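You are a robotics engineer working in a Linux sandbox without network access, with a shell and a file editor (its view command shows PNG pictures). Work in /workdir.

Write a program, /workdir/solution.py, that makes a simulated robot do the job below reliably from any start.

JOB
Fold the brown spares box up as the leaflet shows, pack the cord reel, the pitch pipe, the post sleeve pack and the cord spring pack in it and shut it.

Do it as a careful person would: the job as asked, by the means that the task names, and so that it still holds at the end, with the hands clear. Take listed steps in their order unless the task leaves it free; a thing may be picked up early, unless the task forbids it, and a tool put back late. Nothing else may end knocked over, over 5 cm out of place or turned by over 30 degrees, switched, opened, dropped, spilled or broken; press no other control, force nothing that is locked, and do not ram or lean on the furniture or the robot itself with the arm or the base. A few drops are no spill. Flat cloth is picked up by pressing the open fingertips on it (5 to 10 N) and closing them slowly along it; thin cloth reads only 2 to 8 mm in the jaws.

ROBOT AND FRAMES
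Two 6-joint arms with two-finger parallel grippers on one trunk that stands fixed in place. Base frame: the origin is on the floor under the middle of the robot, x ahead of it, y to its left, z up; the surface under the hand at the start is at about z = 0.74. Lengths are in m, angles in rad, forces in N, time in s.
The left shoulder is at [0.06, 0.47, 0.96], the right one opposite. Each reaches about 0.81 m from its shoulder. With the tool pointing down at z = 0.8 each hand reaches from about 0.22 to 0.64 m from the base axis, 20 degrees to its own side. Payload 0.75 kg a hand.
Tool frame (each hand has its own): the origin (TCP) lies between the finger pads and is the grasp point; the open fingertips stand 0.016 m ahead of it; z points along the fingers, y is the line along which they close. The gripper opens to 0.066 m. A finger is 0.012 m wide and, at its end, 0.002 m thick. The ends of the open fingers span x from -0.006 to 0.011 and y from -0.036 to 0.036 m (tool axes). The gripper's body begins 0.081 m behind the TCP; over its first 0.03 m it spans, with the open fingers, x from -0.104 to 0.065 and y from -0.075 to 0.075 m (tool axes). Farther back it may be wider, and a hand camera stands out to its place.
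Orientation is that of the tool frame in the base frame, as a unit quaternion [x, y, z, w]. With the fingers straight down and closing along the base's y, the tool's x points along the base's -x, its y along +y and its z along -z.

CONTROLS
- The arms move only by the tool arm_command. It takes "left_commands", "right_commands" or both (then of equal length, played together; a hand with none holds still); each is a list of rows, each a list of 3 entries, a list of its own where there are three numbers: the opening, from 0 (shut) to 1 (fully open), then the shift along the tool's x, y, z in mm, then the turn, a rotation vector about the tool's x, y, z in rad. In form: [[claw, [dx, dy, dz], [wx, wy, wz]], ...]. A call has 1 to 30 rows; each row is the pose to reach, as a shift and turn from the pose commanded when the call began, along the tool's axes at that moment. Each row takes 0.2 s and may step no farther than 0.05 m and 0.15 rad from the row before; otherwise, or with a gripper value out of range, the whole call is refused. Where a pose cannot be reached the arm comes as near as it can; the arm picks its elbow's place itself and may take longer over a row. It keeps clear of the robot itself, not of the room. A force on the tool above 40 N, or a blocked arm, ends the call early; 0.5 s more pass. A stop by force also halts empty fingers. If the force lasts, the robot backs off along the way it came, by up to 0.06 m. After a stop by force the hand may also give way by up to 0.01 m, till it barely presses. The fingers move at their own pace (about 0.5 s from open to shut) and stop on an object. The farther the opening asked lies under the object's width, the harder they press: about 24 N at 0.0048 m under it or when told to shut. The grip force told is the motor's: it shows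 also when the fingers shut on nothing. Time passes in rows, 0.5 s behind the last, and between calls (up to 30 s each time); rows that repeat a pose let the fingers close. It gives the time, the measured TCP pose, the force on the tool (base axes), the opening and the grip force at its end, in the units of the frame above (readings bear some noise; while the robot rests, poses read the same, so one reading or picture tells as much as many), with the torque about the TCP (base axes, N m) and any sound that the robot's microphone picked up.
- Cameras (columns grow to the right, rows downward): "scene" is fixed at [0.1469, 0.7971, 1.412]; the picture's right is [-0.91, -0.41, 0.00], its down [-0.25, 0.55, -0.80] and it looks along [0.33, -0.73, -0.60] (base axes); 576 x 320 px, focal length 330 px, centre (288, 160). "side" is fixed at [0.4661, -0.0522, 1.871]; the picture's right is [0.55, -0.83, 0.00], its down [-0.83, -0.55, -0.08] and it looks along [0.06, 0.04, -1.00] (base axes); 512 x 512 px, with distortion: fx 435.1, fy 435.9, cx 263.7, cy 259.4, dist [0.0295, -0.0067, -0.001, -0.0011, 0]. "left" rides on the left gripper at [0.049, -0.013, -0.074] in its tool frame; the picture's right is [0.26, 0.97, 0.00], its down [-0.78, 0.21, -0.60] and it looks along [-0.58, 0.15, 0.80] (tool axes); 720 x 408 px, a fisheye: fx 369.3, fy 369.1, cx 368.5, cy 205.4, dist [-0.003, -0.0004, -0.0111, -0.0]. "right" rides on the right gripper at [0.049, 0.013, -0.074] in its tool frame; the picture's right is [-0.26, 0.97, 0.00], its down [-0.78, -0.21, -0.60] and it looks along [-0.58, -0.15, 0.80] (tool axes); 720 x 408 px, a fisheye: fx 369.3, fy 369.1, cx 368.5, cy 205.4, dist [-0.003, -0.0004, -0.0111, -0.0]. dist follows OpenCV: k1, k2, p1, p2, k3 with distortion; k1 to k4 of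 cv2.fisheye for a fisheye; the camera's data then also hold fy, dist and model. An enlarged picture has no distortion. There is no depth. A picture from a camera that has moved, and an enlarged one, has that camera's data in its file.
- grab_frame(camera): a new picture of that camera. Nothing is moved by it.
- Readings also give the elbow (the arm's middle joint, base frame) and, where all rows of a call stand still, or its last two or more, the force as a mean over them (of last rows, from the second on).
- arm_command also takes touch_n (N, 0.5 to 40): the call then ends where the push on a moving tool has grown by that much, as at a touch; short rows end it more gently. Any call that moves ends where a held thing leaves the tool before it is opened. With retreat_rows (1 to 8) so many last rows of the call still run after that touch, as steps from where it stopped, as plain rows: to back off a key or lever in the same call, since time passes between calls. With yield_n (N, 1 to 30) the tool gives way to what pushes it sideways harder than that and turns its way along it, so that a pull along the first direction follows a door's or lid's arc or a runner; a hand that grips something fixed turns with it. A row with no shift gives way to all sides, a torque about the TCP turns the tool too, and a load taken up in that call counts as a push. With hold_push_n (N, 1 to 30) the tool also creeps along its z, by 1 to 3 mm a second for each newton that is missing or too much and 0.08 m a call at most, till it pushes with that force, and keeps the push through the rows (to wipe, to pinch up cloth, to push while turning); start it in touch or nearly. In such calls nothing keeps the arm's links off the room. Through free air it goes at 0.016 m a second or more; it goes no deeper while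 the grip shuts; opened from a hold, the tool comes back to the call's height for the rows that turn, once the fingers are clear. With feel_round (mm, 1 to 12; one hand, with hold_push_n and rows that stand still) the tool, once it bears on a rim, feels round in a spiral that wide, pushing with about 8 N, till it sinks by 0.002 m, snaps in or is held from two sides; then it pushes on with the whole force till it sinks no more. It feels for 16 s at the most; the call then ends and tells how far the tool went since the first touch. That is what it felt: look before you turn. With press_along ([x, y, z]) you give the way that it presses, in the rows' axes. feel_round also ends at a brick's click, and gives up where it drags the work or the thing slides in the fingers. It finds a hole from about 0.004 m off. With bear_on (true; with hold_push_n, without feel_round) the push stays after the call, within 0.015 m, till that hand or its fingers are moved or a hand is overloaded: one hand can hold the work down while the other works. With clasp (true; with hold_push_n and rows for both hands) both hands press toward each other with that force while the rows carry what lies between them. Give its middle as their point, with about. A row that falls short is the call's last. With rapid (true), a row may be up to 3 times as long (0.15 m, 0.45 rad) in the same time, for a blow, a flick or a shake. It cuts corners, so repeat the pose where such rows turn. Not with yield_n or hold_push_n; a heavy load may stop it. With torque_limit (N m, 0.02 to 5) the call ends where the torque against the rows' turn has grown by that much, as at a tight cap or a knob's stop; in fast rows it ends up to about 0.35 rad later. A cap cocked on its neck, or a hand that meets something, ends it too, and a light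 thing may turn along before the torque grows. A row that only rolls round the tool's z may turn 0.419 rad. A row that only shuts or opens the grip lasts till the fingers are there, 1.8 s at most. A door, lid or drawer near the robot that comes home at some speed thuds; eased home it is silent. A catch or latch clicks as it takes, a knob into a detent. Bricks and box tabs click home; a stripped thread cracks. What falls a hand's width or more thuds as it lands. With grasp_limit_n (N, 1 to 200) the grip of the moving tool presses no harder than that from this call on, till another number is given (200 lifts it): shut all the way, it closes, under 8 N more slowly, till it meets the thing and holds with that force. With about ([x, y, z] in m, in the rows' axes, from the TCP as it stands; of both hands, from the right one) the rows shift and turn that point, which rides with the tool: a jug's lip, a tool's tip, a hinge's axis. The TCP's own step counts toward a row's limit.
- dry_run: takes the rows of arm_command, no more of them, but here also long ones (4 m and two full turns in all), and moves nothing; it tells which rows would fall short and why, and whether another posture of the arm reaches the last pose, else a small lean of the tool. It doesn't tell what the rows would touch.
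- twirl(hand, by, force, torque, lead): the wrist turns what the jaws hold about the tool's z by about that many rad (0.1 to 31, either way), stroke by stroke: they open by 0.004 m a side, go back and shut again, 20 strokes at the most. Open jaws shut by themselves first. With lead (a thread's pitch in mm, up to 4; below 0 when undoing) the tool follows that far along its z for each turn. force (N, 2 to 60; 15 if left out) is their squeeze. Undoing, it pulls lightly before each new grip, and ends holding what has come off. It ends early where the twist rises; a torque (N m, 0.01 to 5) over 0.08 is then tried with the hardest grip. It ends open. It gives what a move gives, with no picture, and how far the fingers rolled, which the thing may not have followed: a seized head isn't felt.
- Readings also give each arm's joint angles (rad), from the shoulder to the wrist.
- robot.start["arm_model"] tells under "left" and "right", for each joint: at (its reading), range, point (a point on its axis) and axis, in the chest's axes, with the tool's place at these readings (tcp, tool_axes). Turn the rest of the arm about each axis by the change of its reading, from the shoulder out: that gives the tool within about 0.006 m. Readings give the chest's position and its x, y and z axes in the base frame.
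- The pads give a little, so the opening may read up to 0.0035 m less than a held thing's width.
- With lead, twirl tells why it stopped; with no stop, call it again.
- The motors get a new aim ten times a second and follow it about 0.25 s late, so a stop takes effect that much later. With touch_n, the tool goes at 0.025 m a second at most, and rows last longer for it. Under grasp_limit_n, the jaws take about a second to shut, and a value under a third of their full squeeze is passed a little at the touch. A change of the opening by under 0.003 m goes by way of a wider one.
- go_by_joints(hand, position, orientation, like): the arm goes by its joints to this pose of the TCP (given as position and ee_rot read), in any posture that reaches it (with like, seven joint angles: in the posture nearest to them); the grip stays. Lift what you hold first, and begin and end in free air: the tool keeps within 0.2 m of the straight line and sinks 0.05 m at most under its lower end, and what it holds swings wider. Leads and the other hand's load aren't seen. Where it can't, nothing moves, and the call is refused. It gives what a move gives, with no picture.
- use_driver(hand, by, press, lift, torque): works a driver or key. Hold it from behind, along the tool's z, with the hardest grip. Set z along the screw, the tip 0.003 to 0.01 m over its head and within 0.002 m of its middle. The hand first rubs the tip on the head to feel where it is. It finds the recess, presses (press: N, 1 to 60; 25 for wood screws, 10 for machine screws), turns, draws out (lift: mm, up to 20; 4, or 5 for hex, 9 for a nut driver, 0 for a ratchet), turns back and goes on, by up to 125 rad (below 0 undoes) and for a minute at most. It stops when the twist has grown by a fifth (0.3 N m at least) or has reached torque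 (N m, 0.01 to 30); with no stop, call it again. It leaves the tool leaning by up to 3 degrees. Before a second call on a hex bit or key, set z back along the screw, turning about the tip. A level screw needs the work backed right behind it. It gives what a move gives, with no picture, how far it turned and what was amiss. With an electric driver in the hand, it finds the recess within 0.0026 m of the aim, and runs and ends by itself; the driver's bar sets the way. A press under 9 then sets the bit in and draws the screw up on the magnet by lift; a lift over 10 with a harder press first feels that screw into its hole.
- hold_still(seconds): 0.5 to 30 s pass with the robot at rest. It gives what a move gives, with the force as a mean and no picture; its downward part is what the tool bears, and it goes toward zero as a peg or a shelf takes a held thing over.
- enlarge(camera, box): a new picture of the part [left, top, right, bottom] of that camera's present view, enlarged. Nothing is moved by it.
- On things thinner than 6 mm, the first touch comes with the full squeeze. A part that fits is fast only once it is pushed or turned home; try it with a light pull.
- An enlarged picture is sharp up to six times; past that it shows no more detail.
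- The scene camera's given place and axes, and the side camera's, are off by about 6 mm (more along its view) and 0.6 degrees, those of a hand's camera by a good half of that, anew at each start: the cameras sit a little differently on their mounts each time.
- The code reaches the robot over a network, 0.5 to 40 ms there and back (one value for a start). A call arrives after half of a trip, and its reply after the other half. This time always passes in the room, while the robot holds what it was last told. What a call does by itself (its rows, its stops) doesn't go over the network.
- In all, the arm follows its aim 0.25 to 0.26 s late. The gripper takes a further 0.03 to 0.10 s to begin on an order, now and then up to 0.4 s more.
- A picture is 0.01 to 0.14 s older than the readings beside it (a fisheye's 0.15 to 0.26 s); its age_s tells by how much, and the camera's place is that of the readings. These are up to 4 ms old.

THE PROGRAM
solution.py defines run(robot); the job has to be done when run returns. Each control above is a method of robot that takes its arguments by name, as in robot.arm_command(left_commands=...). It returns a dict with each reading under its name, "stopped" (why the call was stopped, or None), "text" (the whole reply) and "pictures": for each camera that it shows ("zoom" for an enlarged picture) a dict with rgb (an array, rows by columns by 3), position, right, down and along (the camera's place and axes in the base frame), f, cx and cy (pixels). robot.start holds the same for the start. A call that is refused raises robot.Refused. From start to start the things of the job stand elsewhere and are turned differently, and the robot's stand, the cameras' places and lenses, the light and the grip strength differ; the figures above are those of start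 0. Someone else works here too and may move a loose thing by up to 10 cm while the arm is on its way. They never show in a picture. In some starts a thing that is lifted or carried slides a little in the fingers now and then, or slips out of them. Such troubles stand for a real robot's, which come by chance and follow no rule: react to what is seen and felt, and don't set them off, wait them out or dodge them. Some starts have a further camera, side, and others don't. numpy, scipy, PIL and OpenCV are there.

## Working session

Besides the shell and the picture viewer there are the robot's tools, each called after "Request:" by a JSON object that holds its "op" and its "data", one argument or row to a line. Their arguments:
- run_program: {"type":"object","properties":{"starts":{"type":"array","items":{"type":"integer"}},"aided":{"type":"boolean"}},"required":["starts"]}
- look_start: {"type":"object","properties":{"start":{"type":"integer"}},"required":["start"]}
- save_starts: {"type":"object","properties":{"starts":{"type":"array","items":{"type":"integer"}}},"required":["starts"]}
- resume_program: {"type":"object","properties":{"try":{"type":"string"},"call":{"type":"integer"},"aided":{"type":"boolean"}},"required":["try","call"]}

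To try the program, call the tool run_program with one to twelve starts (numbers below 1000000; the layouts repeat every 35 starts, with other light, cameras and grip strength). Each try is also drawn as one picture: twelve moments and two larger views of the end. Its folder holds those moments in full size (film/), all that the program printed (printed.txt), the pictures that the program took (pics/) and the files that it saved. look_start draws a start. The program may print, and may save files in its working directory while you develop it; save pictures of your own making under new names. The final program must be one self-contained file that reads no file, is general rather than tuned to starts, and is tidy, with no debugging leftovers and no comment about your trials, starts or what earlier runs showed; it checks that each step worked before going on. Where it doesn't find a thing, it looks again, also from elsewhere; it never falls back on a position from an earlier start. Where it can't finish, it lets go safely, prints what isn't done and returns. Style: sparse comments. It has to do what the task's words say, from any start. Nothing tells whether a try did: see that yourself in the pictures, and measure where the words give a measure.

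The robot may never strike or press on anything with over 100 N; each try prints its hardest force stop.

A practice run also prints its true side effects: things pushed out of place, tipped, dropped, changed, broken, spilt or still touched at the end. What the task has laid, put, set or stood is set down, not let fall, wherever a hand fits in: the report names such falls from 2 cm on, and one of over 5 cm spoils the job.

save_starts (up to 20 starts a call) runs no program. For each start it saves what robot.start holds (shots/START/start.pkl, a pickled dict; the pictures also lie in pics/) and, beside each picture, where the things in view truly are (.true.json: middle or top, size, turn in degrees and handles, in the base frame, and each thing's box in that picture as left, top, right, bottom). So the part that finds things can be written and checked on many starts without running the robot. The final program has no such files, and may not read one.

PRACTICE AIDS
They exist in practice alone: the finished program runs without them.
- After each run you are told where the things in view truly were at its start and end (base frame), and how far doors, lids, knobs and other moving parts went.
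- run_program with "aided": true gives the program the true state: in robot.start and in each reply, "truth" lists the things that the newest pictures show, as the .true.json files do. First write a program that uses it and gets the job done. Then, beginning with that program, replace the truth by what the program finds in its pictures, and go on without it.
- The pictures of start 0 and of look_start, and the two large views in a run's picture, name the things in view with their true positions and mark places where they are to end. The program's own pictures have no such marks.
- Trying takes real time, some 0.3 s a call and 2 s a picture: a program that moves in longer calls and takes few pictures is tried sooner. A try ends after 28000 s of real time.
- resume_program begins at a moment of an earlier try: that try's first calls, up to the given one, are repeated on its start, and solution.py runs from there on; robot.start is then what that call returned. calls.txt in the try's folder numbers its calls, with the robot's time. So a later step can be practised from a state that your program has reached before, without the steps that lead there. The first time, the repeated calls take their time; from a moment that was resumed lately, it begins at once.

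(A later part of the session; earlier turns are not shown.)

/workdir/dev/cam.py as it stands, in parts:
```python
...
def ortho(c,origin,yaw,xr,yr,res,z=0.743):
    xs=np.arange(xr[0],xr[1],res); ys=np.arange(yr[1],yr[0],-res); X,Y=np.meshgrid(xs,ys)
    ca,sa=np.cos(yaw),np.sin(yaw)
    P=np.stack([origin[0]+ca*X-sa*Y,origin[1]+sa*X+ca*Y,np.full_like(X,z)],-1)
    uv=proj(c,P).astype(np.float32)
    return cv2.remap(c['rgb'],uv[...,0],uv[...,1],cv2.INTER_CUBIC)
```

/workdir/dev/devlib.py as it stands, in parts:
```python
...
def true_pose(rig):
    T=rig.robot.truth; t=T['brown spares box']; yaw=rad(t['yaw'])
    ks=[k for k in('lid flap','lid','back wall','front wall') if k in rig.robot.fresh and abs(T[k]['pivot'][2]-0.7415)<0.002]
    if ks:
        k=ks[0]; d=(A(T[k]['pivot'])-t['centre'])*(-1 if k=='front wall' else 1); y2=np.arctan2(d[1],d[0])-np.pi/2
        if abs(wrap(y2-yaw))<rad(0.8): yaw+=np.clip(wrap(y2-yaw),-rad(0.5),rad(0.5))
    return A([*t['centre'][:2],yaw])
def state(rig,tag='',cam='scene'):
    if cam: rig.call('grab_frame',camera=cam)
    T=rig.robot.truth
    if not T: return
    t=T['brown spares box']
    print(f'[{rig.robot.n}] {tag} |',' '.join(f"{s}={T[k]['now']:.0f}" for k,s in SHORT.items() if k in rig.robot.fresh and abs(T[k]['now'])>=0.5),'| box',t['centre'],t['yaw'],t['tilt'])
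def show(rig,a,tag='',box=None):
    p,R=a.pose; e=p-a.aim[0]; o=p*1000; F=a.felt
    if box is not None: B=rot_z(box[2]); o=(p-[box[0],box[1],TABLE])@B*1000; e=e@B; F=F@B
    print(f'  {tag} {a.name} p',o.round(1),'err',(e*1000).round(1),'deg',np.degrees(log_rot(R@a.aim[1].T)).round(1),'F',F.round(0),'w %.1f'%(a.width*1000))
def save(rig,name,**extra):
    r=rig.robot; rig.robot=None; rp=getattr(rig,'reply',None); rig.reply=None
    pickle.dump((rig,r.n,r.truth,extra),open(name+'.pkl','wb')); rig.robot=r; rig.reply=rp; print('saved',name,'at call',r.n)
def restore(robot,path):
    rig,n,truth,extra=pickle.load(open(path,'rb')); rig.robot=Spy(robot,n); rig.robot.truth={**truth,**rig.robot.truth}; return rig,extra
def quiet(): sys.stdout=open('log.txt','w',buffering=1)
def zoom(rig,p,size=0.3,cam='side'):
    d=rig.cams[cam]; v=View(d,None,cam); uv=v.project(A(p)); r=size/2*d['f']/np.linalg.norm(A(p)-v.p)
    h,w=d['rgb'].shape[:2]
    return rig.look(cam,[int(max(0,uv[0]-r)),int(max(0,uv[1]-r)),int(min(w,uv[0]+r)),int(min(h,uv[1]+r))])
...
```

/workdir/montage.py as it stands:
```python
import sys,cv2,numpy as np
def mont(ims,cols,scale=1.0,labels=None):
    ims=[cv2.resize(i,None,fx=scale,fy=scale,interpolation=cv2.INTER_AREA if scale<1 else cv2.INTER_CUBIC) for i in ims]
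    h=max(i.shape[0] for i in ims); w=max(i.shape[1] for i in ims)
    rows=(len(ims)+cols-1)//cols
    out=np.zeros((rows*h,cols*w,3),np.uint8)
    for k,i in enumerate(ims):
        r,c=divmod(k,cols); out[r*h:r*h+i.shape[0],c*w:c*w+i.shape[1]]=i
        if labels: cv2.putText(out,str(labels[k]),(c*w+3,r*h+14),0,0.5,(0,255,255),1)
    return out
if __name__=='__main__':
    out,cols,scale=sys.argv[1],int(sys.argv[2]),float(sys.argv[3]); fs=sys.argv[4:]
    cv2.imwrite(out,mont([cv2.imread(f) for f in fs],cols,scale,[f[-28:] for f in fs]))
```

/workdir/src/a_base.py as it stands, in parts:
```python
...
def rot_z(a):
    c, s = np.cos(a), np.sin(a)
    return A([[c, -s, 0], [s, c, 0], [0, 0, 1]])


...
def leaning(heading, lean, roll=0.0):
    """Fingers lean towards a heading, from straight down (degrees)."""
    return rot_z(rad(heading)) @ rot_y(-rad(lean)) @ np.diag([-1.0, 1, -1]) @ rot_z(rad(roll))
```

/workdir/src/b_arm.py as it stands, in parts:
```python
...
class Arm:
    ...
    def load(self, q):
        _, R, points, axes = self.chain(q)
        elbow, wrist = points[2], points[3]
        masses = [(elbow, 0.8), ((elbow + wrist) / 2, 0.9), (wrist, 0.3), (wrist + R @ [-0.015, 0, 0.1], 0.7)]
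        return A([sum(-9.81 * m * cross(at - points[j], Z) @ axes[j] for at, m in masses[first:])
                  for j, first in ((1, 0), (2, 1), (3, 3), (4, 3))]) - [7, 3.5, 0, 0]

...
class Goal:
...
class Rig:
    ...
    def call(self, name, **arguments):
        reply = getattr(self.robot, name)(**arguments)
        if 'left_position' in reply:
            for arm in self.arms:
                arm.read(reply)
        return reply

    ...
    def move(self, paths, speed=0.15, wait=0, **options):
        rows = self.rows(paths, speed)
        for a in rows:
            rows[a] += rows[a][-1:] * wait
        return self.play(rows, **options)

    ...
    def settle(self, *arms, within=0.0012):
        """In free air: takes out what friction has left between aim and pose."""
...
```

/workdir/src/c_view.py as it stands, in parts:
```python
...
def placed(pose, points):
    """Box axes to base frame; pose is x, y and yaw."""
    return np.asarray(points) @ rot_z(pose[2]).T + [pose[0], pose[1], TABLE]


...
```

View /workdir/runs/010_start5/film.png

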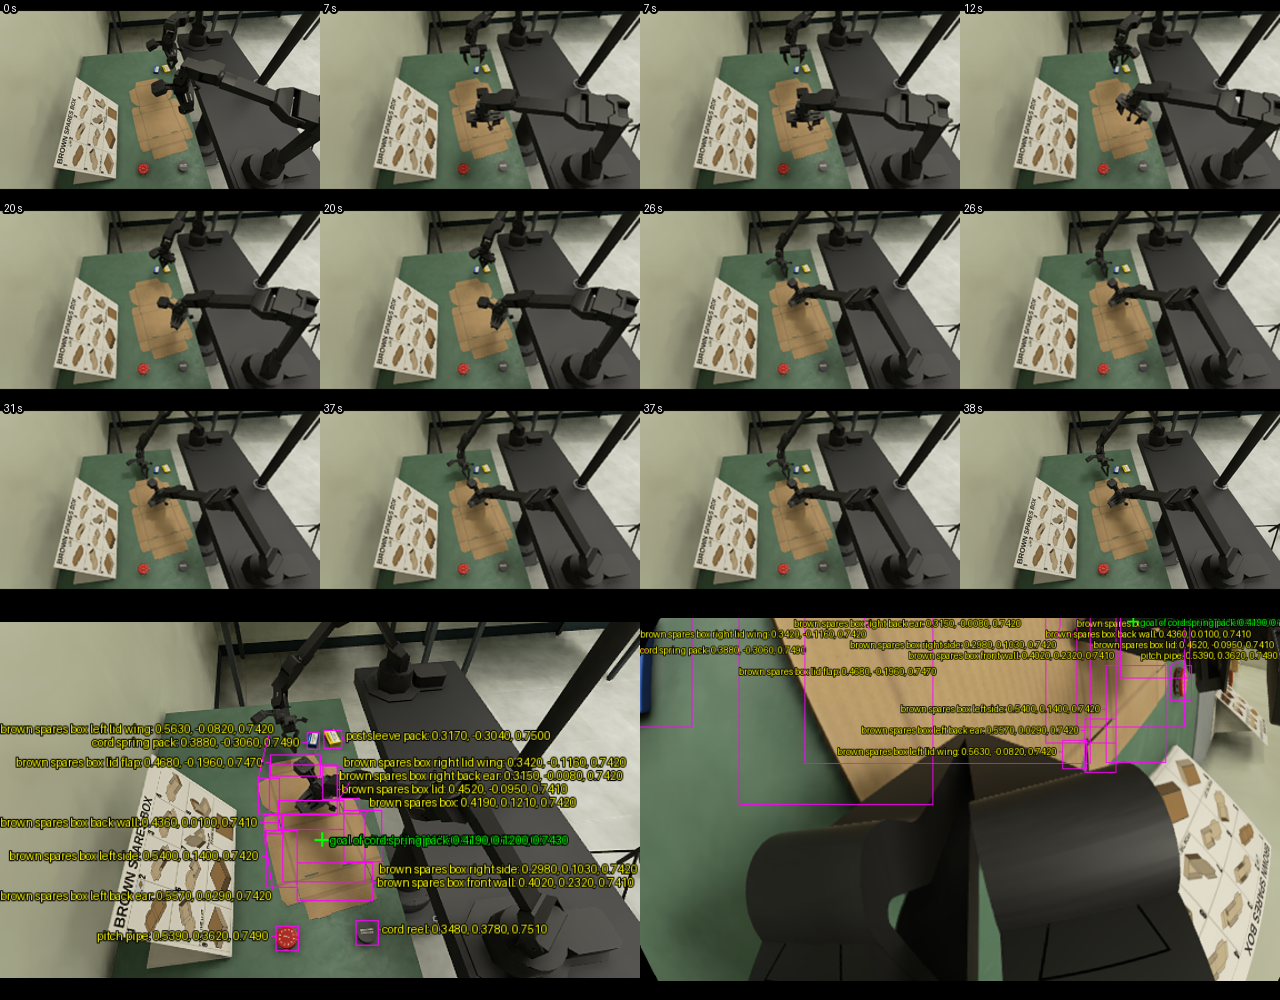

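```bash
cd /workdir; python3 montage.py v/m.png 3 0.8 runs/004_start5/pics/00[3-9]_zoom.png; python3 -c "
import cv2; print(cv2.imread('v/m.png').shape)"
```

```text
(1230, 1230, 3)
```

View /workdir/v/m.png

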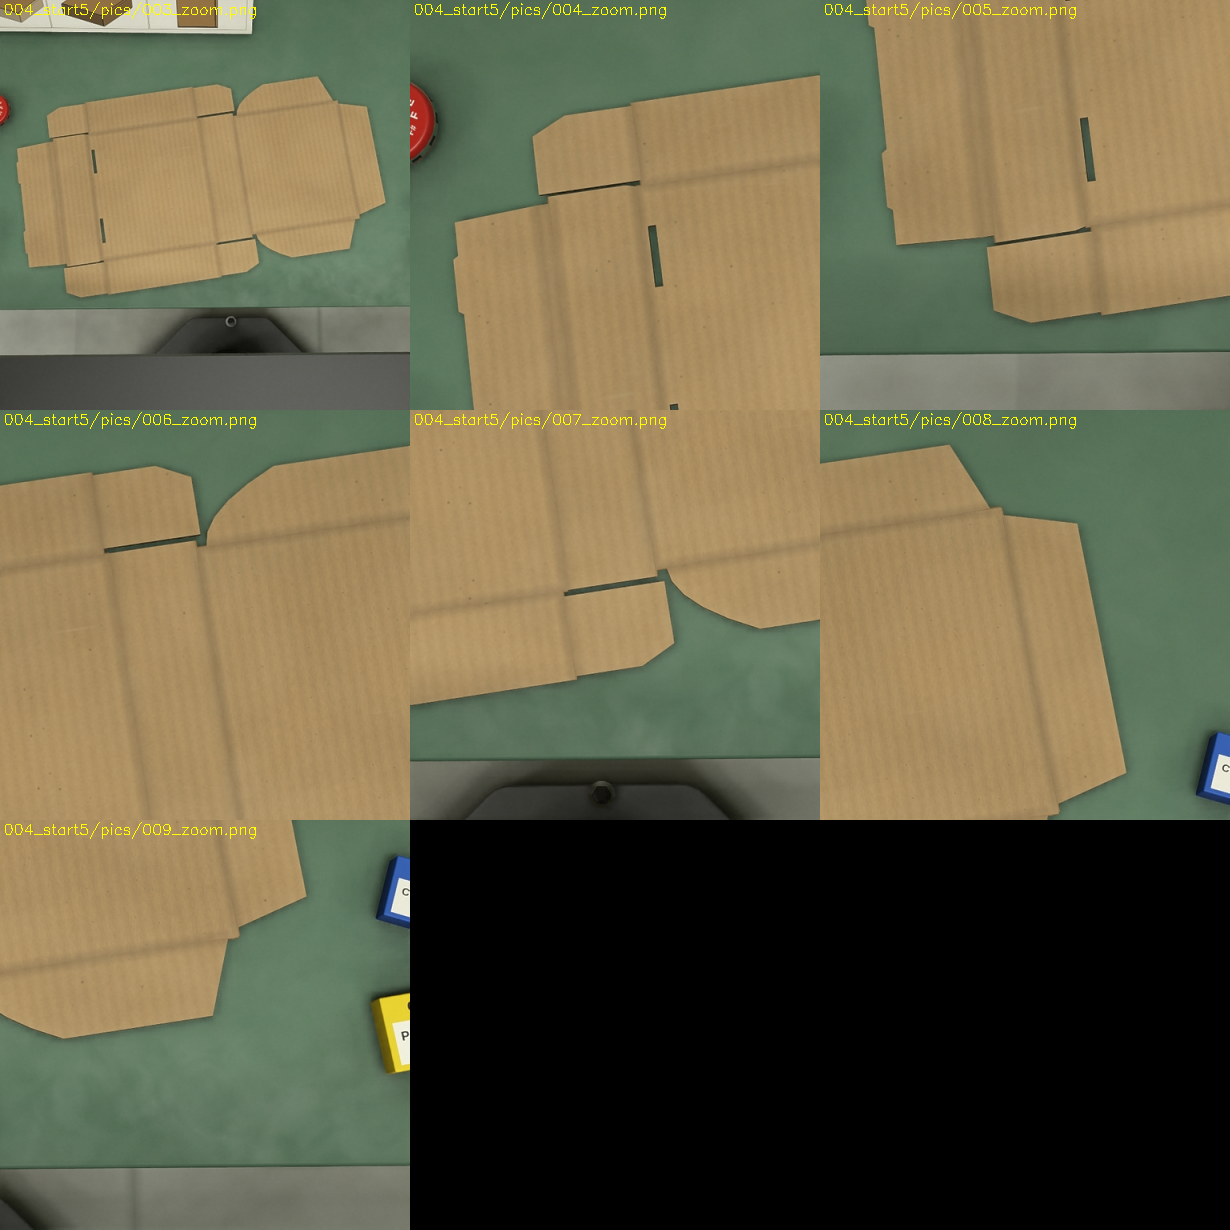

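```bash
cd /workdir; cat > solution.py <<'EOF'
import sys; sys.path.insert(0,'/workdir/dev')
from devlib import *
def run(robot):
    quiet(); rig,ex_=restore(robot,'/workdir/runs/009_start5/cal.pkl'); box=ex_['box']; L,R=rig.arms
    W=lambda x,y,z:placed(box,A([x,y,z])*MM); B=rot_z(box[2]); yaw=np.degrees(box[2])
    RR=leaning(yaw-90,45,90)
    rig.move({L:[Goal(W(0,240,60),leaning(-65,40)),Goal(W(0,240,12))],R:[Goal(W(0,352,60),RR),Goal(W(0,352,10))]})
    rig.settle(L,R); show(rig,L,'',box); show(rig,R,'',box)
    rig.move({L:[Goal(W(0,240,5),force=-Z*6)],R:[Goal(W(0,352,1))]},speed=0.03); show(rig,L,'',box); show(rig,R,'',box)
    rig.go(R,W(0,342,1.5),force=B@[0,-4,0],speed=0.02); show(rig,R,'',box); state(rig,'at edge','right')
    def arc(a,r,f=0,dz=0):
        c,s=np.cos(rad(a)),np.sin(rad(a))
        return Goal(W(0,300.5+r*c+1.5*s,1.5+r*s+dz),force=B@[0,-f*c,-f*s])
    for a in (15,30,45):
        rig.move({R:[arc(a,41,4)]},speed=0.02); show(rig,R,a,box); state(rig,a,'right')
    rig.go(R,W(0,355,25),force=0*Z); state(rig,'released','right')
    for top in (45,70,90,110):
        rig.move({R:[Goal(W(0,355,4)),Goal(W(0,332,3))]},speed=0.05);show(rig,R,'under',box)
        rig.move({R:[arc(a,30) for a in range(10,top+1,10)]},speed=0.04); show(rig,R,top,box); show(rig,L,'',box); state(rig,top,'right')
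        rig.go(R,W(0,355,25),force=0*Z); state(rig,'released','right')
    rig.call('hold_still',seconds=10); state(rig,'later','right')
    save(rig,'a',box=box)
EOF
```

```text
(no output)
```

Request:
{"op": "resume_program", "data": {
  "try": "009_start5",
  "call": 21,
  "aided": true
}}

```text
start 5: the program ran to its end; ended at 63 s after 37 calls; force stops 0; side effects: spares box lid is still touched; picture: runs/011_start5/film.png
truly, at the start (base frame, m): brown spares box middle [0.419, 0.119, 0.741], turned -172.0 degrees; cord reel middle [0.348, 0.378, 0.751], turned 176.0 degrees; brown spares box inside top [0.419, 0.117, 0.743], turned -172.0 degrees; pitch pipe middle [0.539, 0.362, 0.749], turned -23.0 degrees; post sleeve pack middle [0.317, -0.304, 0.75], turned -81.0 degrees; cord spring pack middle [0.388, -0.306, 0.749], turned -107.0 degrees; brown spares box right lid wing middle [0.34, -0.117, 0.741], turned to 0.0 degrees (shut 90.0, open 0.0); brown spares box right back ear middle [0.314, -0.009, 0.741], turned to 0.0 degrees (shut 90.0, open 0.0); brown spares box lid middle [0.45, -0.098, 0.741], turned to 0.0 degrees (shut 90.0, open 0.0); brown spares box back wall middle [0.435, 0.008, 0.741], turned to -0.0 degrees (shut 90.0, open 0.0); brown spares box front wall middle [0.403, 0.23, 0.741], turned to -0.0 degrees (shut 90.0, open 0.0); brown spares box wall top middle [0.398, 0.259, 0.741], turned to -0.0 degrees (shut 90.0, open 0.0); brown spares box right front ear middle [0.282, 0.213, 0.741], turned to -0.0 degrees (shut 90.0, open 0.0); brown spares box inner wall middle [0.394, 0.287, 0.741], turned to -0.0 degrees (shut 90.0, open 0.0); brown spares box lid flap middle [0.465, -0.199, 0.741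], turned to 0.0 degrees (shut 90.0, open 0.0); brown spares box right side middle [0.298, 0.102, 0.741], turned to 0.0 degrees (shut 90.0, open 0.0)
truly, at the end (base frame, m): brown spares box middle [0.42, 0.123, 0.742], turned -170.0 degrees; cord reel middle [0.348, 0.378, 0.751], turned 176.0 degrees; brown spares box inside top [0.42, 0.121, 0.743], turned -170.0 degrees; pitch pipe middle [0.539, 0.362, 0.749], turned -23.0 degrees; post sleeve pack middle [0.317, -0.304, 0.75], turned -81.0 degrees; cord spring pack middle [0.388, -0.306, 0.749], turned -107.0 degrees; brown spares box lid middle [0.456, -0.093, 0.741], turned to 0.0 degrees (shut 90.0, open 0.0); brown spares box lid flap middle [0.473, -0.189, 0.755], turned to 40.5 degrees (shut 90.0, open 0.0); brown spares box right lid wing middle [0.347, -0.115, 0.741], turned to 0.1 degrees (shut 90.0, open 0.0); brown spares box left lid wing middle [0.567, -0.077, 0.741], turned to 0.1 degrees (shut 90.0, open 0.0); brown spares box back wall middle [0.438, 0.012, 0.741], turned to -0.0 degrees (shut 90.0, open 0.0); brown spares box right back ear middle [0.318, -0.008, 0.742], turned to 0.0 degrees (shut 90.0, open 0.0); brown spares box left back ear middle [0.559, 0.034, 0.742], turned to -0.0 degrees (shut 90.0, open 0.0); brown spares box right side middle [0.299, 0.103, 0.741], turned to 0.0 degrees (shut 90.0, open 0.0); brown spares box left side middle [0.54, 0.144, 0.742], turned to -0.0 degrees (shut 90.0, open 0.0); brown spares box front wall middle [0.401, 0.234, 0.742], turned to 0.0 degrees (shut 90.0, open 0.0)
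truly, parts that move: brown spares box right lid wing turns from 90 (shut) to 0 (open) degrees: 0 at the start, 0 to 0.1 on the way, 0.1 at the end; brown spares box right back ear turns from 90 (shut) to 0 (open) degrees: 0 at the start, 0 to 0 on the way, 0 at the end; brown spares box lid turns from 90 (shut) to 0 (open) degrees: 0 at the start, 0 to 0 on the way, 0 at the end; brown spares box back wall turns from 90 (shut) to 0 (open) degrees: -0 at the start, -0 to -0 on the way, -0 at the end; brown spares box front wall turns from 90 (shut) to 0 (open) degrees: -0 at the start, -0 to -0 on the way, 0 at the end; brown spares box wall top turns from 90 (shut) to 0 (open) degrees: -0 at the start, -0 to -0 on the way, -0 at the end; brown spares box right front ear turns from 90 (shut) to 0 (open) degrees: -0 at the start, -0 to -0 on the way, -0 at the end; brown spares box inner wall turns from 90 (shut) to 0 (open) degrees: -0 at the start, -0 to -0 on the way, -0 at the end
```

```bash
cd /workdir; cat runs/$(ls -t runs | head -1)/log.txt
```

```text
   left p [  0.3 239.4   9.9] err [ 0.3 -0.6 -2.1] deg [-0.  -0.1  0. ] F [-7. 14. -4.] w 0.0
   right p [  1.  352.6   7.4] err [ 1.   0.6 -2.6] deg [-0.   0.1 -0.2] F [-7.  1. -5.] w 0.0
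   left p [ -0.4 239.4   9.2] err [-0.4 -0.6  4.2] deg [-0.1 -0.2  0.2] F [ 5. -6. 12.] w 0.0
   right p [  1.4 351.8   1.1] err [ 1.4 -0.2  0.1] deg [-0.1  0.3 -0.3] F [10.  2.  6.] w 0.0
   right p [  1.1 341.7   1.2] err [ 1.1 -0.3 -0.3] deg [0.1 0.3 0.1] F [9. 5. 3.] w 0.0
[28] at edge |  | box [0.419, 0.12, 0.741] -172.0 0
  15 right p [  3.4 337.8   8.8] err [ 3.4 -2.7 -3.3] deg [0.  0.5 0.4] F [-9. -1. -6.] w 0.0
[30] 15 |  | box [0.419, 0.12, 0.742] -172.0 0
  30 right p [  4.  333.1  17.6] err [ 4.  -3.7 -4.4] deg [0.3 0.6 0.3] F [-8. -1. -6.] w 0.0
[32] 30 |  | box [0.419, 0.12, 0.742] -172.0 0
  45 right p [  5.5 327.6  24.7] err [ 5.5 -3.  -5.8] deg [-0.1  0.7  0.4] F [-8.  0. -5.] w 0.0
[34] 45 |  | box [0.419, 0.12, 0.742] -172.0 0
[36] released |  | box [0.419, 0.12, 0.742] -172.0 0
  under right p [  0.1 341.    2.5] err [ 0.1  9.  -0.5] deg [-0.3  0.4 -0.4] F [11. 10.  8.] w 0.0
  45 right p [ -0.5 339.1  12.7] err [-0.5 14.7 -8.1] deg [-0.5  0.1 -0.7] F [-9.  8. -7.] w 0.0
   left p [ -1.8 238.7   9.4] err [-1.8 -1.3  4.4] deg [-0.2 -0.3  0.3] F [ 4. -7. 16.] w 0.0
[39] 45 | FL=14 | box [0.419, 0.121, 0.741] -171.0 0
[41] released |  | box [0.419, 0.121, 0.742] -171.0 0
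  under right p [  0.6 340.7   1.9] err [ 0.6  8.7 -1.1] deg [-0.3  0.1 -0.4] F [11. 11.  9.] w 0.0
  70 right p [ -3.4 330.6  26.7] err [-3.4 18.4 -3. ] deg [-1.   0.1 -1.4] F [ 6. 14.  1.] w 0.0
   left p [ -5.1 236.9   9.1] err [-5.1 -3.1  4.1] deg [-0.1 -0.4  0.5] F [ 3. -8. 15.] w 0.0
[44] 70 | FL=36 | box [0.42, 0.123, 0.742] -171.0 0
[46] released | FL=12 | box [0.42, 0.123, 0.742] -171.0 0
  under right p [  1.2 336.6   2.2] err [ 1.2  4.6 -0.8] deg [-0.2 -0.  -0.3] F [10.  5.  6.] w 0.0
  90 right p [ -2.1 310.3  28.5] err [-2.1  8.3 -3. ] deg [-0.5 -0.  -0.8] F [ 4.  7. -2.] w 0.0
   left p [ -6.2 236.5   9.4] err [-6.2 -3.5  4.4] deg [-0.1 -0.2  0.4] F [  6. -13.  13.] w 0.0
[49] 90 | FL=67 | box [0.419, 0.123, 0.741] -170.0 0
[51] released | FL=31 | box [0.419, 0.123, 0.742] -170.0 0
  under right p [  0.7 333.2   2.6] err [ 0.7  1.2 -0.4] deg [ 0.1  0.1 -0. ] F [8. 2. 4.] w 0.0
  110 right p [ -2.1 300.3  28.5] err [-2.1  8.7 -1.2] deg [-0.4 -0.1 -0.5] F [9. 7. 4.] w 0.0
   left p [ -6.3 236.6   9.3] err [-6.3 -3.4  4.3] deg [-0.1 -0.2  0.4] F [ 5. -9. 14.] w 0.0
[54] 110 | FL=85 | box [0.419, 0.123, 0.741] -170.0 0
[56] released | FL=40 | box [0.419, 0.123, 0.742] -170.0 0
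[58] later | FL=40 | box [0.42, 0.123, 0.742] -170.0 0
saved a at call 58
```

```bash
cd /workdir; cat > solution.py <<'EOF'
import sys; sys.path.insert(0,'/workdir/dev')
from devlib import *
def run(robot):
    quiet(); rig,ex_=restore(robot,'/workdir/runs/011_start5/a.pkl'); box=ex_['box']; L,R=rig.arms
    state(rig,'','right'); box=true_pose(rig); print(box)
    W=lambda x,y,z:placed(box,A([x,y,z])*MM); B=rot_z(box[2]); yaw=np.degrees(box[2])
    rig.move({L:[Goal(W(0,240,30),force=0*Z),Goal(W(0,200,30)),Goal(W(0,200,12)),Goal(W(0,200,5),force=-Z*8)]},speed=0.08)
    def arc(a,r,f=0,dz=0):
        c,s=np.cos(rad(a)),np.sin(rad(a))
        return Goal(W(0,300.5+r*c+3*s,1.5+r*s-3*c),force=B@[0,-f*s,f*c])
    def rel(t):
        rig.move({R:[Goal(R.aim[0]+B@[0,0.01,0.03],force=0*Z),Goal(W(0,355,55))]},speed=0.08); state(rig,t,'right')
    rig.move({R:[Goal(W(0,355,10))]+[arc(a,32,3) for a in range(30,91,10)]},speed=0.06); show(rig,R,90,box); state(rig,90,'right')
    rig.call('hold_still',seconds=30); state(rig,'held','right'); rel('rel after 30 s')
    for top in (120,150,175):
        rig.move({R:[Goal(W(0,355,15))]+[arc(a,32,3) for a in list(range(40,top,10))+[top]]},speed=0.06); show(rig,R,top,box); show(rig,L,'',box); state(rig,top,'right')
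        if top==175:
            rig.go(R,force=-Z*12); show(rig,R,top,box);state(rig,top,'right'); zoom(rig,W(0,270,0),0.3,'scene')
        rel('rel')
    rig.call('hold_still',seconds=30); state(rig,'later','right')
    save(rig,'a',box=box)
EOF
```

```text
(no output)
```

Request:
{"op": "resume_program", "data": {
  "try": "011_start5",
  "call": 58,
  "aided": true
}}

```text
start 5: the program ran to its end; ended at 151 s after 25 calls; force stops 0; side effects: spares box lid is still touched; picture: runs/012_start5/film.png
truly, at the start (base frame, m): brown spares box middle [0.419, 0.119, 0.741], turned -172.0 degrees; cord reel middle [0.348, 0.378, 0.751], turned 176.0 degrees; brown spares box inside top [0.419, 0.117, 0.743], turned -172.0 degrees; pitch pipe middle [0.539, 0.362, 0.749], turned -23.0 degrees; post sleeve pack middle [0.317, -0.304, 0.75], turned -81.0 degrees; cord spring pack middle [0.388, -0.306, 0.749], turned -107.0 degrees; brown spares box right lid wing middle [0.34, -0.117, 0.741], turned to 0.0 degrees (shut 90.0, open 0.0); brown spares box right back ear middle [0.314, -0.009, 0.741], turned to 0.0 degrees (shut 90.0, open 0.0); brown spares box lid middle [0.45, -0.098, 0.741], turned to 0.0 degrees (shut 90.0, open 0.0); brown spares box back wall middle [0.435, 0.008, 0.741], turned to -0.0 degrees (shut 90.0, open 0.0); brown spares box front wall middle [0.403, 0.23, 0.741], turned to -0.0 degrees (shut 90.0, open 0.0); brown spares box wall top middle [0.398, 0.259, 0.741], turned to -0.0 degrees (shut 90.0, open 0.0); brown spares box right front ear middle [0.282, 0.213, 0.741], turned to -0.0 degrees (shut 90.0, open 0.0); brown spares box inner wall middle [0.394, 0.287, 0.741], turned to -0.0 degrees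 (shut 90.0, open 0.0); brown spares box lid flap middle [0.465, -0.199, 0.741], turned to 0.0 degrees (shut 90.0, open 0.0); brown spares box right side middle [0.298, 0.102, 0.741], turned to 0.0 degrees (shut 90.0, open 0.0)
truly, at the end (base frame, m): brown spares box middle [0.42, 0.124, 0.741], turned -170.0 degrees; cord reel middle [0.348, 0.378, 0.751], turned 176.0 degrees; brown spares box inside top [0.42, 0.122, 0.743], turned -170.0 degrees; pitch pipe middle [0.539, 0.362, 0.749], turned -23.0 degrees; post sleeve pack middle [0.317, -0.304, 0.75], turned -81.0 degrees; cord spring pack middle [0.388, -0.306, 0.749], turned -107.0 degrees; brown spares box lid middle [0.456, -0.093, 0.741], turned to 0.0 degrees (shut 90.0, open 0.0); brown spares box back wall middle [0.438, 0.013, 0.741], turned to -0.0 degrees (shut 90.0, open 0.0); brown spares box lid flap middle [0.47, -0.172, 0.763], turned to 91.4 degrees (shut 90.0, open 0.0); brown spares box right lid wing middle [0.347, -0.114, 0.742], turned to 0.2 degrees (shut 90.0, open 0.0); brown spares box left lid wing middle [0.567, -0.077, 0.742], turned to 0.1 degrees (shut 90.0, open 0.0); brown spares box right back ear middle [0.318, -0.007, 0.742], turned to -0.0 degrees (shut 90.0, open 0.0); brown spares box left back ear middle [0.559, 0.034, 0.741], turned to -0.0 degrees (shut 90.0, open 0.0); brown spares box right side middle [0.299, 0.103, 0.742], turned to 0.0 degrees (shut 90.0, open 0.0); brown spares box left side middle [0.54, 0.144, 0.741], turned to -0.0 degrees (shut 90.0, open 0.0); brown spares box front wall middle [0.401, 0.234, 0.741], turned to -0.0 degrees (shut 90.0, open 0.0)
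truly, parts that move: brown spares box right lid wing turns from 90 (shut) to 0 (open) degrees: 0 at the start, 0 to 0.2 on the way, 0.2 at the end; brown spares box right back ear turns from 90 (shut) to 0 (open) degrees: 0 at the start, 0 to 0 on the way, -0 at the end; brown spares box lid turns from 90 (shut) to 0 (open) degrees: 0 at the start, 0 to 0 on the way, 0 at the end; brown spares box back wall turns from 90 (shut) to 0 (open) degrees: -0 at the start, -0 to -0 on the way, -0 at the end; brown spares box front wall turns from 90 (shut) to 0 (open) degrees: -0 at the start, -0 to -0 on the way, -0 at the end; brown spares box wall top turns from 90 (shut) to 0 (open) degrees: -0 at the start, -0 to -0 on the way, -0 at the end; brown spares box right front ear turns from 90 (shut) to 0 (open) degrees: -0 at the start, -0 to -0 on the way, -0 at the end; brown spares box inner wall turns from 90 (shut) to 0 (open) degrees: -0 at the start, -0 to -0 on the way, -0 at the end
```

```bash
cd /workdir; cat runs/$(ls -t runs | head -1)/log.txt
```

```text
[59]  | FL=40 | box [0.42, 0.123, 0.742] -170.0 0
[ 0.42    0.123  -2.9743]
  90 right p [  1.  305.5  31.4] err [ 1.   2.  -2.1] deg [ 0.3  0.2 -0.3] F [1. 4. 0.] w 0.0
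[62] 90 | FL=77 | box [0.419, 0.124, 0.741] -170.0 0
[64] held | FL=85 | box [0.419, 0.124, 0.741] -170.0 0
[66] rel after 30 s | FL=49 | box [0.419, 0.124, 0.742] -170.0 0
  120 right p [  1.1 289.   30.6] err [ 1.1  1.9 -0.1] deg [-0.  -0.  -0.2] F [9. 5. 5.] w 0.0
   left p [ -1.2 198.6   9. ] err [-1.2 -1.4  4. ] deg [-0.2 -0.3  0.4] F [ 3. -4. 16.] w 0.0
[68] 120 | FL=107 | box [0.419, 0.124, 0.742] -170.0 0
[70] rel | FL=53 | box [0.419, 0.124, 0.742] -170.0 0
  150 right p [  1.  274.8  20.9] err [1.  0.5 0.8] deg [ 0.2  0.1 -0.1] F [8. 3. 7.] w 0.0
   left p [ -1.3 198.6   9. ] err [-1.3 -1.4  4. ] deg [-0.1 -0.3  0.5] F [ 2. -4. 16.] w 0.0
[72] 150 | FL=141 | box [0.419, 0.124, 0.742] -170.0 0
[74] rel | FL=70 | box [0.419, 0.124, 0.742] -170.0 0
  175 right p [  0.8 268.2   7.3] err [ 0.8 -0.7  0. ] deg [-0.2  0.3  0.1] F [6. 1. 8.] w 0.0
   left p [ -1.3 198.7   9.1] err [-1.3 -1.3  4.1] deg [-0.1 -0.3  0.5] F [ 2. -3. 15.] w 0.0
[76] 175 | FL=172 | box [0.419, 0.124, 0.742] -170.0 0
  175 right p [  0.7 268.1   6.9] err [ 0.7 -0.8 -0.4] deg [-0.2 -0.1  0.3] F [ 2.  1. 19.] w 0.0
[78] 175 | FL=172 | box [0.419, 0.124, 0.742] -170.0 0
[81] rel | FL=91 | box [0.419, 0.124, 0.742] -170.0 0
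[83] later | FL=91 | box [0.42, 0.124, 0.741] -170.0 0
saved a at call 83
```

```bash
cd /workdir
cat dev/cam.py; cat tab.py
```

```text
import numpy as np, cv2, json
A=np.array
def load(png):
    c=json.load(open(png[:-4]+'.json')); c['rgb']=cv2.imread(png)[:,:,::-1].copy(); return c
def axes(c): 
    M=np.c_[c['right'],c['down'],c['along']]; u,_,vt=np.linalg.svd(M); return u@vt
def proj_cam(c,X):
    f=c['f']; fy=c.get('fy',f); m=c.get('model')
    if m=='fisheye':
        r=np.hypot(X[...,0],X[...,1])+1e-12; th=np.arctan2(r,X[...,2]); k=c['dist']; t2=th*th
        d=th*(1+t2*(k[0]+t2*(k[1]+t2*(k[2]+t2*k[3]))))/r; x=X[...,0]*d; y=X[...,1]*d
    else:
        x=X[...,0]/X[...,2]; y=X[...,1]/X[...,2]
        if m=='radial':
            k1,k2,p1,p2,k3=c['dist']; r2=x*x+y*y; q=1+r2*(k1+r2*(k2+r2*k3))
            x,y=x*q+2*p1*x*y+p2*(r2+2*x*x),y*q+p1*(r2+2*y*y)+2*p2*x*y
    return np.stack([f*x+c['cx'],fy*y+c['cy']],-1)
def proj(c,P): return proj_cam(c,(A(P)-A(c['position']))@axes(c))
def ortho(c,origin,yaw,xr,yr,res,z=0.743):
    xs=np.arange(xr[0],xr[1],res); ys=np.arange(yr[1],yr[0],-res); X,Y=np.meshgrid(xs,ys)
    ca,sa=np.cos(yaw),np.sin(yaw)
    P=np.stack([origin[0]+ca*X-sa*Y,origin[1]+sa*X+ca*Y,np.full_like(X,z)],-1)
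    uv=proj(c,P).astype(np.float32)
    return cv2.remap(c['rgb'],uv[...,0],uv[...,1],cv2.INTER_CUBIC)
import json,glob,pickle,numpy as np
for s in range(35):
    th={}
    for f in glob.glob(f'shots/{s}/pics/*.true.json'):
        for t in json.load(open(f))['things']: th[t['name']]=t
    d=pickle.load(open(f'shots/{s}/start.pkl','rb'))
    b=th['brown spares box']; i=th.get('brown spares box inside')
    print(s,'side' in d['pictures'],b['centre'],b['size'],b['yaw'],i and i['size'],'|',*[ (n[:9],th[n]['centre'][:2],th[n]['yaw']) for n in ['cord reel','pitch pipe','post sleeve pack','cord spring pack'] if n in th], d['chest position'])
    if s<100: print('     ',sorted(set(k.replace('brown spares box ','') for k in th)-{'cord reel','pitch pipe','post sleeve pack','cord spring pack','brown spares box','inside'})) if s<6 else None
```

```bash
cd /workdir; cat > dev/layouts.py <<'EOF'
import sys; sys.path.insert(0,'/workdir/dev'); sys.path.insert(0,'/workdir')
from devlib import *
import json,cam
from montage import mont
ims=[];L={}
for s in range(35):
    th={}
    for f in glob.glob(f'/workdir/shots/{s}/pics/*.true.json'):
        for t in json.load(open(f))['things']: th[t['name']]=t
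    c=cam.load(f'/workdir/shots/{s}/pics/000_side.png')
    res=0.004
    im=cam.ortho(c,(0,0),-np.pi/2,(-0.65,0.65),(0.1,0.85),res,0.74)[:,:,::-1].copy()
    px=lambda p:np.stack([(-p[...,1]+0.65)/res,(0.85-p[...,0])/res],-1)
    b=th['brown spares box']; m=1 if abs(b['yaw'])>90 else -1
    pose=A([0.39,0.10*m,np.pi*(m>0)])
    cv2.polylines(im,[px(placed(pose,np.c_[OUTLINE,0*OUTLINE[:,0]])).astype(np.int32)],True,(255,255,0),1)
    for n,col in(('cord reel',(0,0,0)),('pitch pipe',(0,0,255)),('post sleeve pack',(0,255,255)),('cord spring pack',(255,0,0))):
        if n in th: cv2.circle(im,tuple(px(A(th[n]['centre'])).astype(int)),8,col,1)
    ims.append(im); L[s]=th
pickle.dump(L,open('/workdir/dev/layouts.pkl','wb'))
cv2.imwrite('/workdir/v/m.png',mont(ims,5,1,list(range(35))))
EOF
python3 dev/layouts.py
```

```text
(no output)
```

View /workdir/v/m.png

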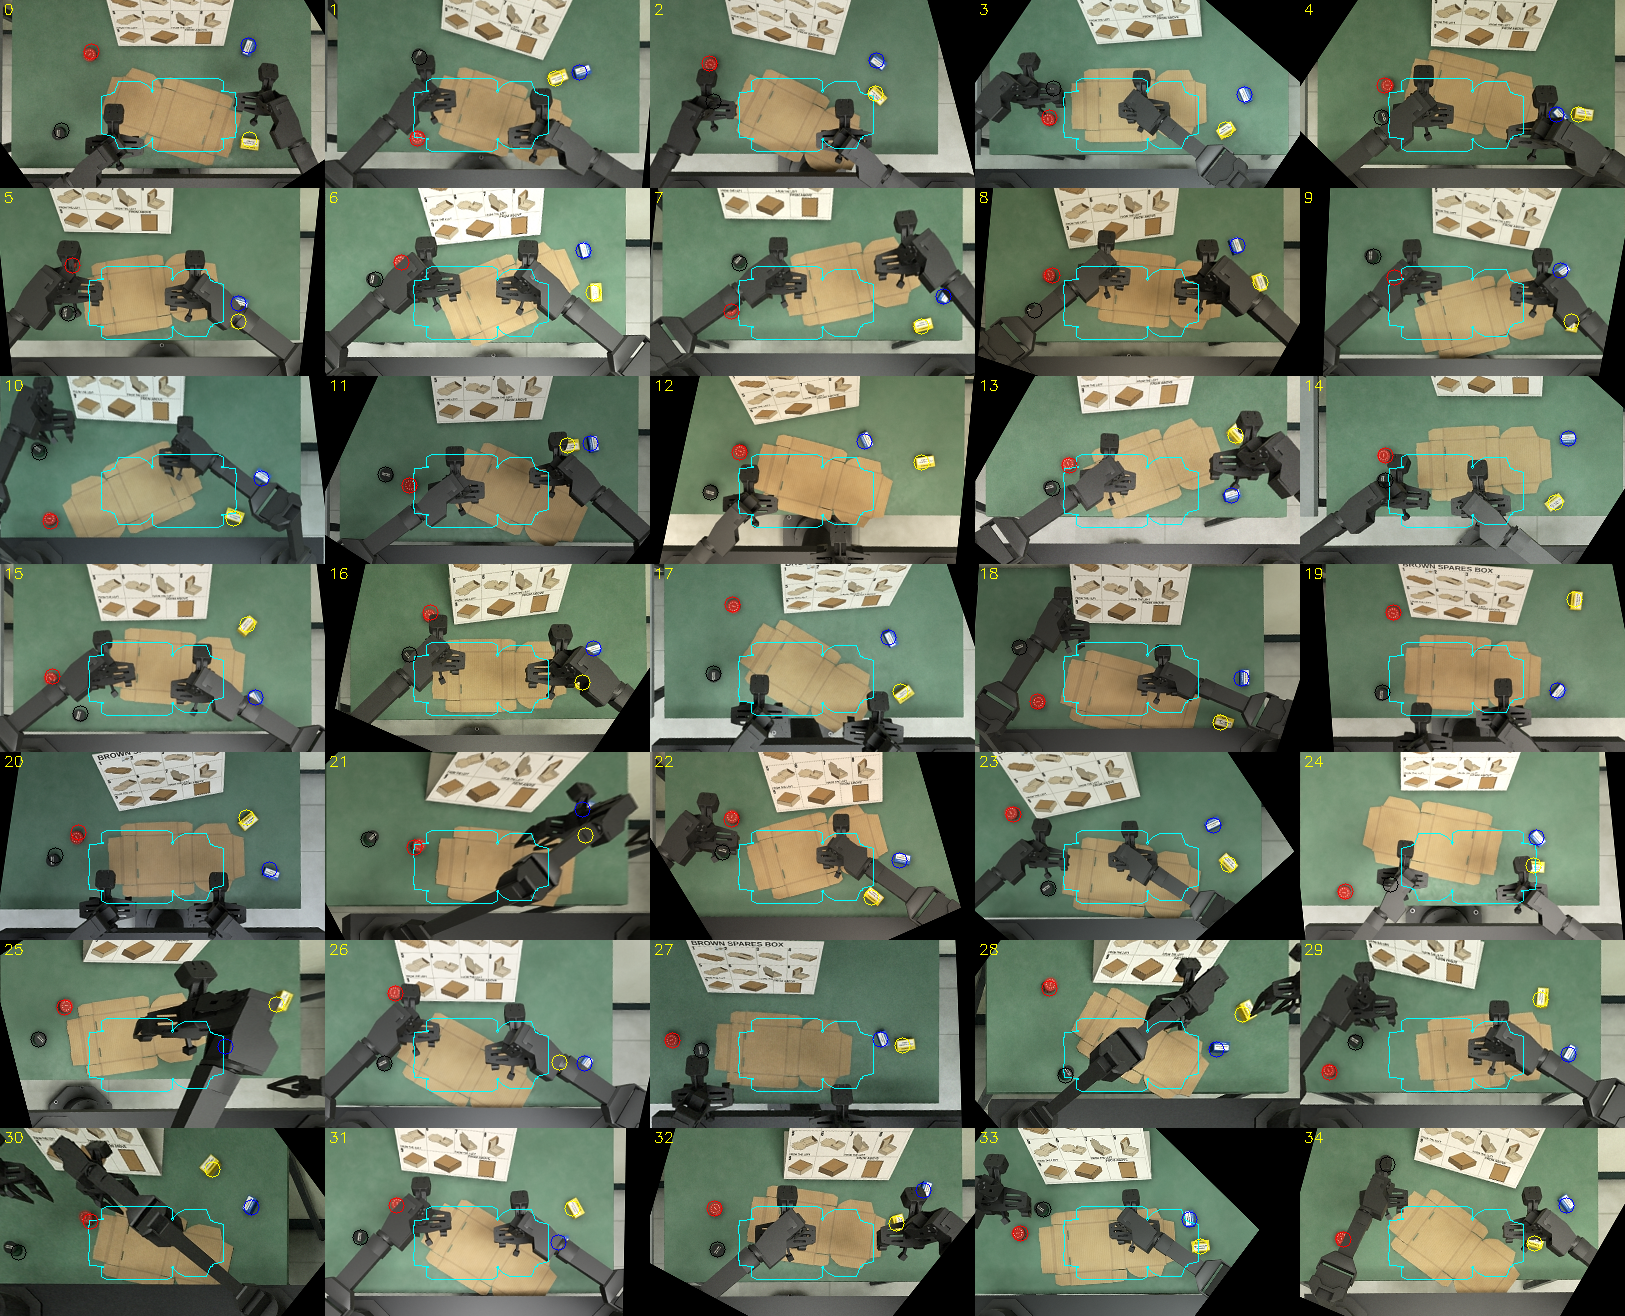

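```bash
cd /workdir; cat > solution.py <<'EOF'
import sys; sys.path.insert(0,'/workdir/dev')
from devlib import *
def run(robot):
    quiet(); rig,ex_=restore(robot,'/workdir/runs/012_start5/a.pkl'); box=ex_['box']; L,R=rig.arms
    W=lambda x,y,z:placed(box,A([x,y,z])*MM); B=rot_z(box[2]); yaw=np.degrees(box[2])
    def arc(a,r,f=0,d=3):
        c,s=np.cos(rad(a)),np.sin(rad(a))
        return Goal(W(0,300.5+r*c+d*s,1.5+r*s-d*c),force=B@[0,-f*s,f*c])
    def rel(t):
        rig.move({R:[Goal(R.aim[0]+B@[0,0.01,0.03],force=0*Z),Goal(W(0,355,55))]},speed=0.08); state(rig,t,'right')
    for hold in (5,10,30,60):
        rig.move({R:[Goal(W(0,345,30))]+[arc(a,32,3) for a in list(range(80,175,10))+[175]]},speed=0.08)
        for k in range(hold//30): rig.call('hold_still',seconds=30)
        if hold<30: rig.call('hold_still',seconds=hold)
        state(rig,'held','right'); rel('rel after %d'%hold)
    rig.move({L:[Goal(W(0,200,30),force=0*Z),Goal(W(0,160,30)),Goal(W(0,160,12)),Goal(W(0,160,5),force=-Z*8)]},speed=0.08)
    rig.move({R:[Goal(W(0,330,70),leaning(yaw-90,0,90)),Goal(W(0,265,70)),Goal(W(0,270,28))]},speed=0.1)
    for low in (70,45,5):
        rig.move({R:[arc(a,32,-2,-4) for a in list(range(110,low,-10))+[low]]},speed=0.08); state(rig,'back to %d'%low,'right')
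        rig.move({R:[arc(a,32,0,-4) for a in list(range(low,130,15))]},speed=0.08); state(rig,'rel','right')
    rig.call('hold_still',seconds=30); state(rig,'later','right')
EOF
```

```text
(no output)
```

Request:
{"op": "resume_program", "data": {
  "try": "012_start5",
  "call": 83,
  "aided": true
}}

```text
start 5: the program ran to its end; ended at 330 s after 37 calls; force stops 0; side effects: spares box lid is still touched; picture: runs/013_start5/film.png
truly, at the start (base frame, m): brown spares box middle [0.419, 0.119, 0.741], turned -172.0 degrees; cord reel middle [0.348, 0.378, 0.751], turned 176.0 degrees; brown spares box inside top [0.419, 0.117, 0.743], turned -172.0 degrees; pitch pipe middle [0.539, 0.362, 0.749], turned -23.0 degrees; post sleeve pack middle [0.317, -0.304, 0.75], turned -81.0 degrees; cord spring pack middle [0.388, -0.306, 0.749], turned -107.0 degrees; brown spares box right lid wing middle [0.34, -0.117, 0.741], turned to 0.0 degrees (shut 90.0, open 0.0); brown spares box right back ear middle [0.314, -0.009, 0.741], turned to 0.0 degrees (shut 90.0, open 0.0); brown spares box lid middle [0.45, -0.098, 0.741], turned to 0.0 degrees (shut 90.0, open 0.0); brown spares box back wall middle [0.435, 0.008, 0.741], turned to -0.0 degrees (shut 90.0, open 0.0); brown spares box front wall middle [0.403, 0.23, 0.741], turned to -0.0 degrees (shut 90.0, open 0.0); brown spares box wall top middle [0.398, 0.259, 0.741], turned to -0.0 degrees (shut 90.0, open 0.0); brown spares box right front ear middle [0.282, 0.213, 0.741], turned to -0.0 degrees (shut 90.0, open 0.0); brown spares box inner wall middle [0.394, 0.287, 0.741], turned to -0.0 degrees (shut 90.0, open 0.0); brown spares box lid flap middle [0.465,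 -0.199, 0.741], turned to 0.0 degrees (shut 90.0, open 0.0); brown spares box right side middle [0.298, 0.102, 0.741], turned to 0.0 degrees (shut 90.0, open 0.0)
truly, at the end (base frame, m): brown spares box middle [0.418, 0.127, 0.742], turned -170.0 degrees; cord reel middle [0.348, 0.378, 0.751], turned 176.0 degrees; brown spares box inside top [0.419, 0.125, 0.743], turned -170.0 degrees; pitch pipe middle [0.539, 0.362, 0.749], turned -23.0 degrees; post sleeve pack middle [0.317, -0.304, 0.75], turned -81.0 degrees; cord spring pack middle [0.388, -0.306, 0.749], turned -107.0 degrees; brown spares box lid flap middle [0.472, -0.186, 0.754], turned to 37.6 degrees (shut 90.0, open 0.0); brown spares box back wall middle [0.437, 0.016, 0.741], turned to -0.1 degrees (shut 90.0, open 0.0); brown spares box lid middle [0.455, -0.089, 0.741], turned to 0.1 degrees (shut 90.0, open 0.0); brown spares box right back ear middle [0.317, -0.004, 0.742], turned to -0.0 degrees (shut 90.0, open 0.0); brown spares box left back ear middle [0.557, 0.037, 0.742], turned to -0.0 degrees (shut 90.0, open 0.0); brown spares box left lid wing middle [0.566, -0.074, 0.742], turned to 0.2 degrees (shut 90.0, open 0.0); brown spares box right lid wing middle [0.346, -0.112, 0.742], turned to 0.2 degrees (shut 90.0, open 0.0); brown spares box right side middle [0.298, 0.106, 0.742], turned to 0.0 degrees (shut 90.0, open 0.0); brown spares box left side middle [0.539, 0.147, 0.742], turned to 0.0 degrees (shut 90.0, open 0.0); brown spares box front wall middle [0.399, 0.237, 0.742], turned to 0.0 degrees (shut 90.0, open 0.0)
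truly, parts that move: brown spares box right lid wing turns from 90 (shut) to 0 (open) degrees: 0 at the start, 0 to 0.2 on the way, 0.2 at the end; brown spares box right back ear turns from 90 (shut) to 0 (open) degrees: 0 at the start, 0 to 0 on the way, -0 at the end; brown spares box lid turns from 90 (shut) to 0 (open) degrees: 0 at the start, 0 to 0.1 on the way, 0.1 at the end; brown spares box back wall turns from 90 (shut) to 0 (open) degrees: -0 at the start, -0.1 to -0 on the way, -0.1 at the end; brown spares box front wall turns from 90 (shut) to 0 (open) degrees: -0 at the start, -0 to -0 on the way, 0 at the end; brown spares box wall top turns from 90 (shut) to 0 (open) degrees: -0 at the start, -0 to -0 on the way, -0 at the end; brown spares box right front ear turns from 90 (shut) to 0 (open) degrees: -0 at the start, -0 to -0 on the way, -0 at the end; brown spares box inner wall turns from 90 (shut) to 0 (open) degrees: -0 at the start, -0 to -0 on the way, -0 at the end
```

```bash
cd /workdir; cat runs/$(ls -t runs | head -1)/log.txt
```

```text
[86] held | FL=172 | box [0.42, 0.124, 0.741] -170.0 0
[88] rel after 5 | FL=102 | box [0.42, 0.124, 0.742] -170.0 0
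[91] held | FL=172 | box [0.42, 0.124, 0.741] -170.0 0
[93] rel after 10 | FL=104 | box [0.42, 0.124, 0.742] -170.0 0
[96] held | FL=172 | box [0.42, 0.124, 0.741] -170.0 0
[98] rel after 30 | FL=104 | box [0.42, 0.124, 0.742] -170.0 0
[102] held | FL=172 | box [0.42, 0.124, 0.742] -170.0 0
[104] rel after 60 | FL=104 | box [0.42, 0.124, 0.742] -170.0 0
[108] back to 70 | FL=52 | box [0.418, 0.127, 0.742] -170.0 0
[110] rel | FL=82 | box [0.418, 0.127, 0.742] -170.0 0
[112] back to 45 | FL=33 | box [0.418, 0.127, 0.742] -170.0 0
[114] rel | FL=65 | box [0.418, 0.127, 0.741] -170.0 0
[116] back to 5 | FL=6 | box [0.418, 0.127, 0.742] -170.0 0
[118] rel | FL=38 | box [0.418, 0.127, 0.741] -170.0 0
[120] later | FL=38 | box [0.418, 0.127, 0.742] -170.0 0
```

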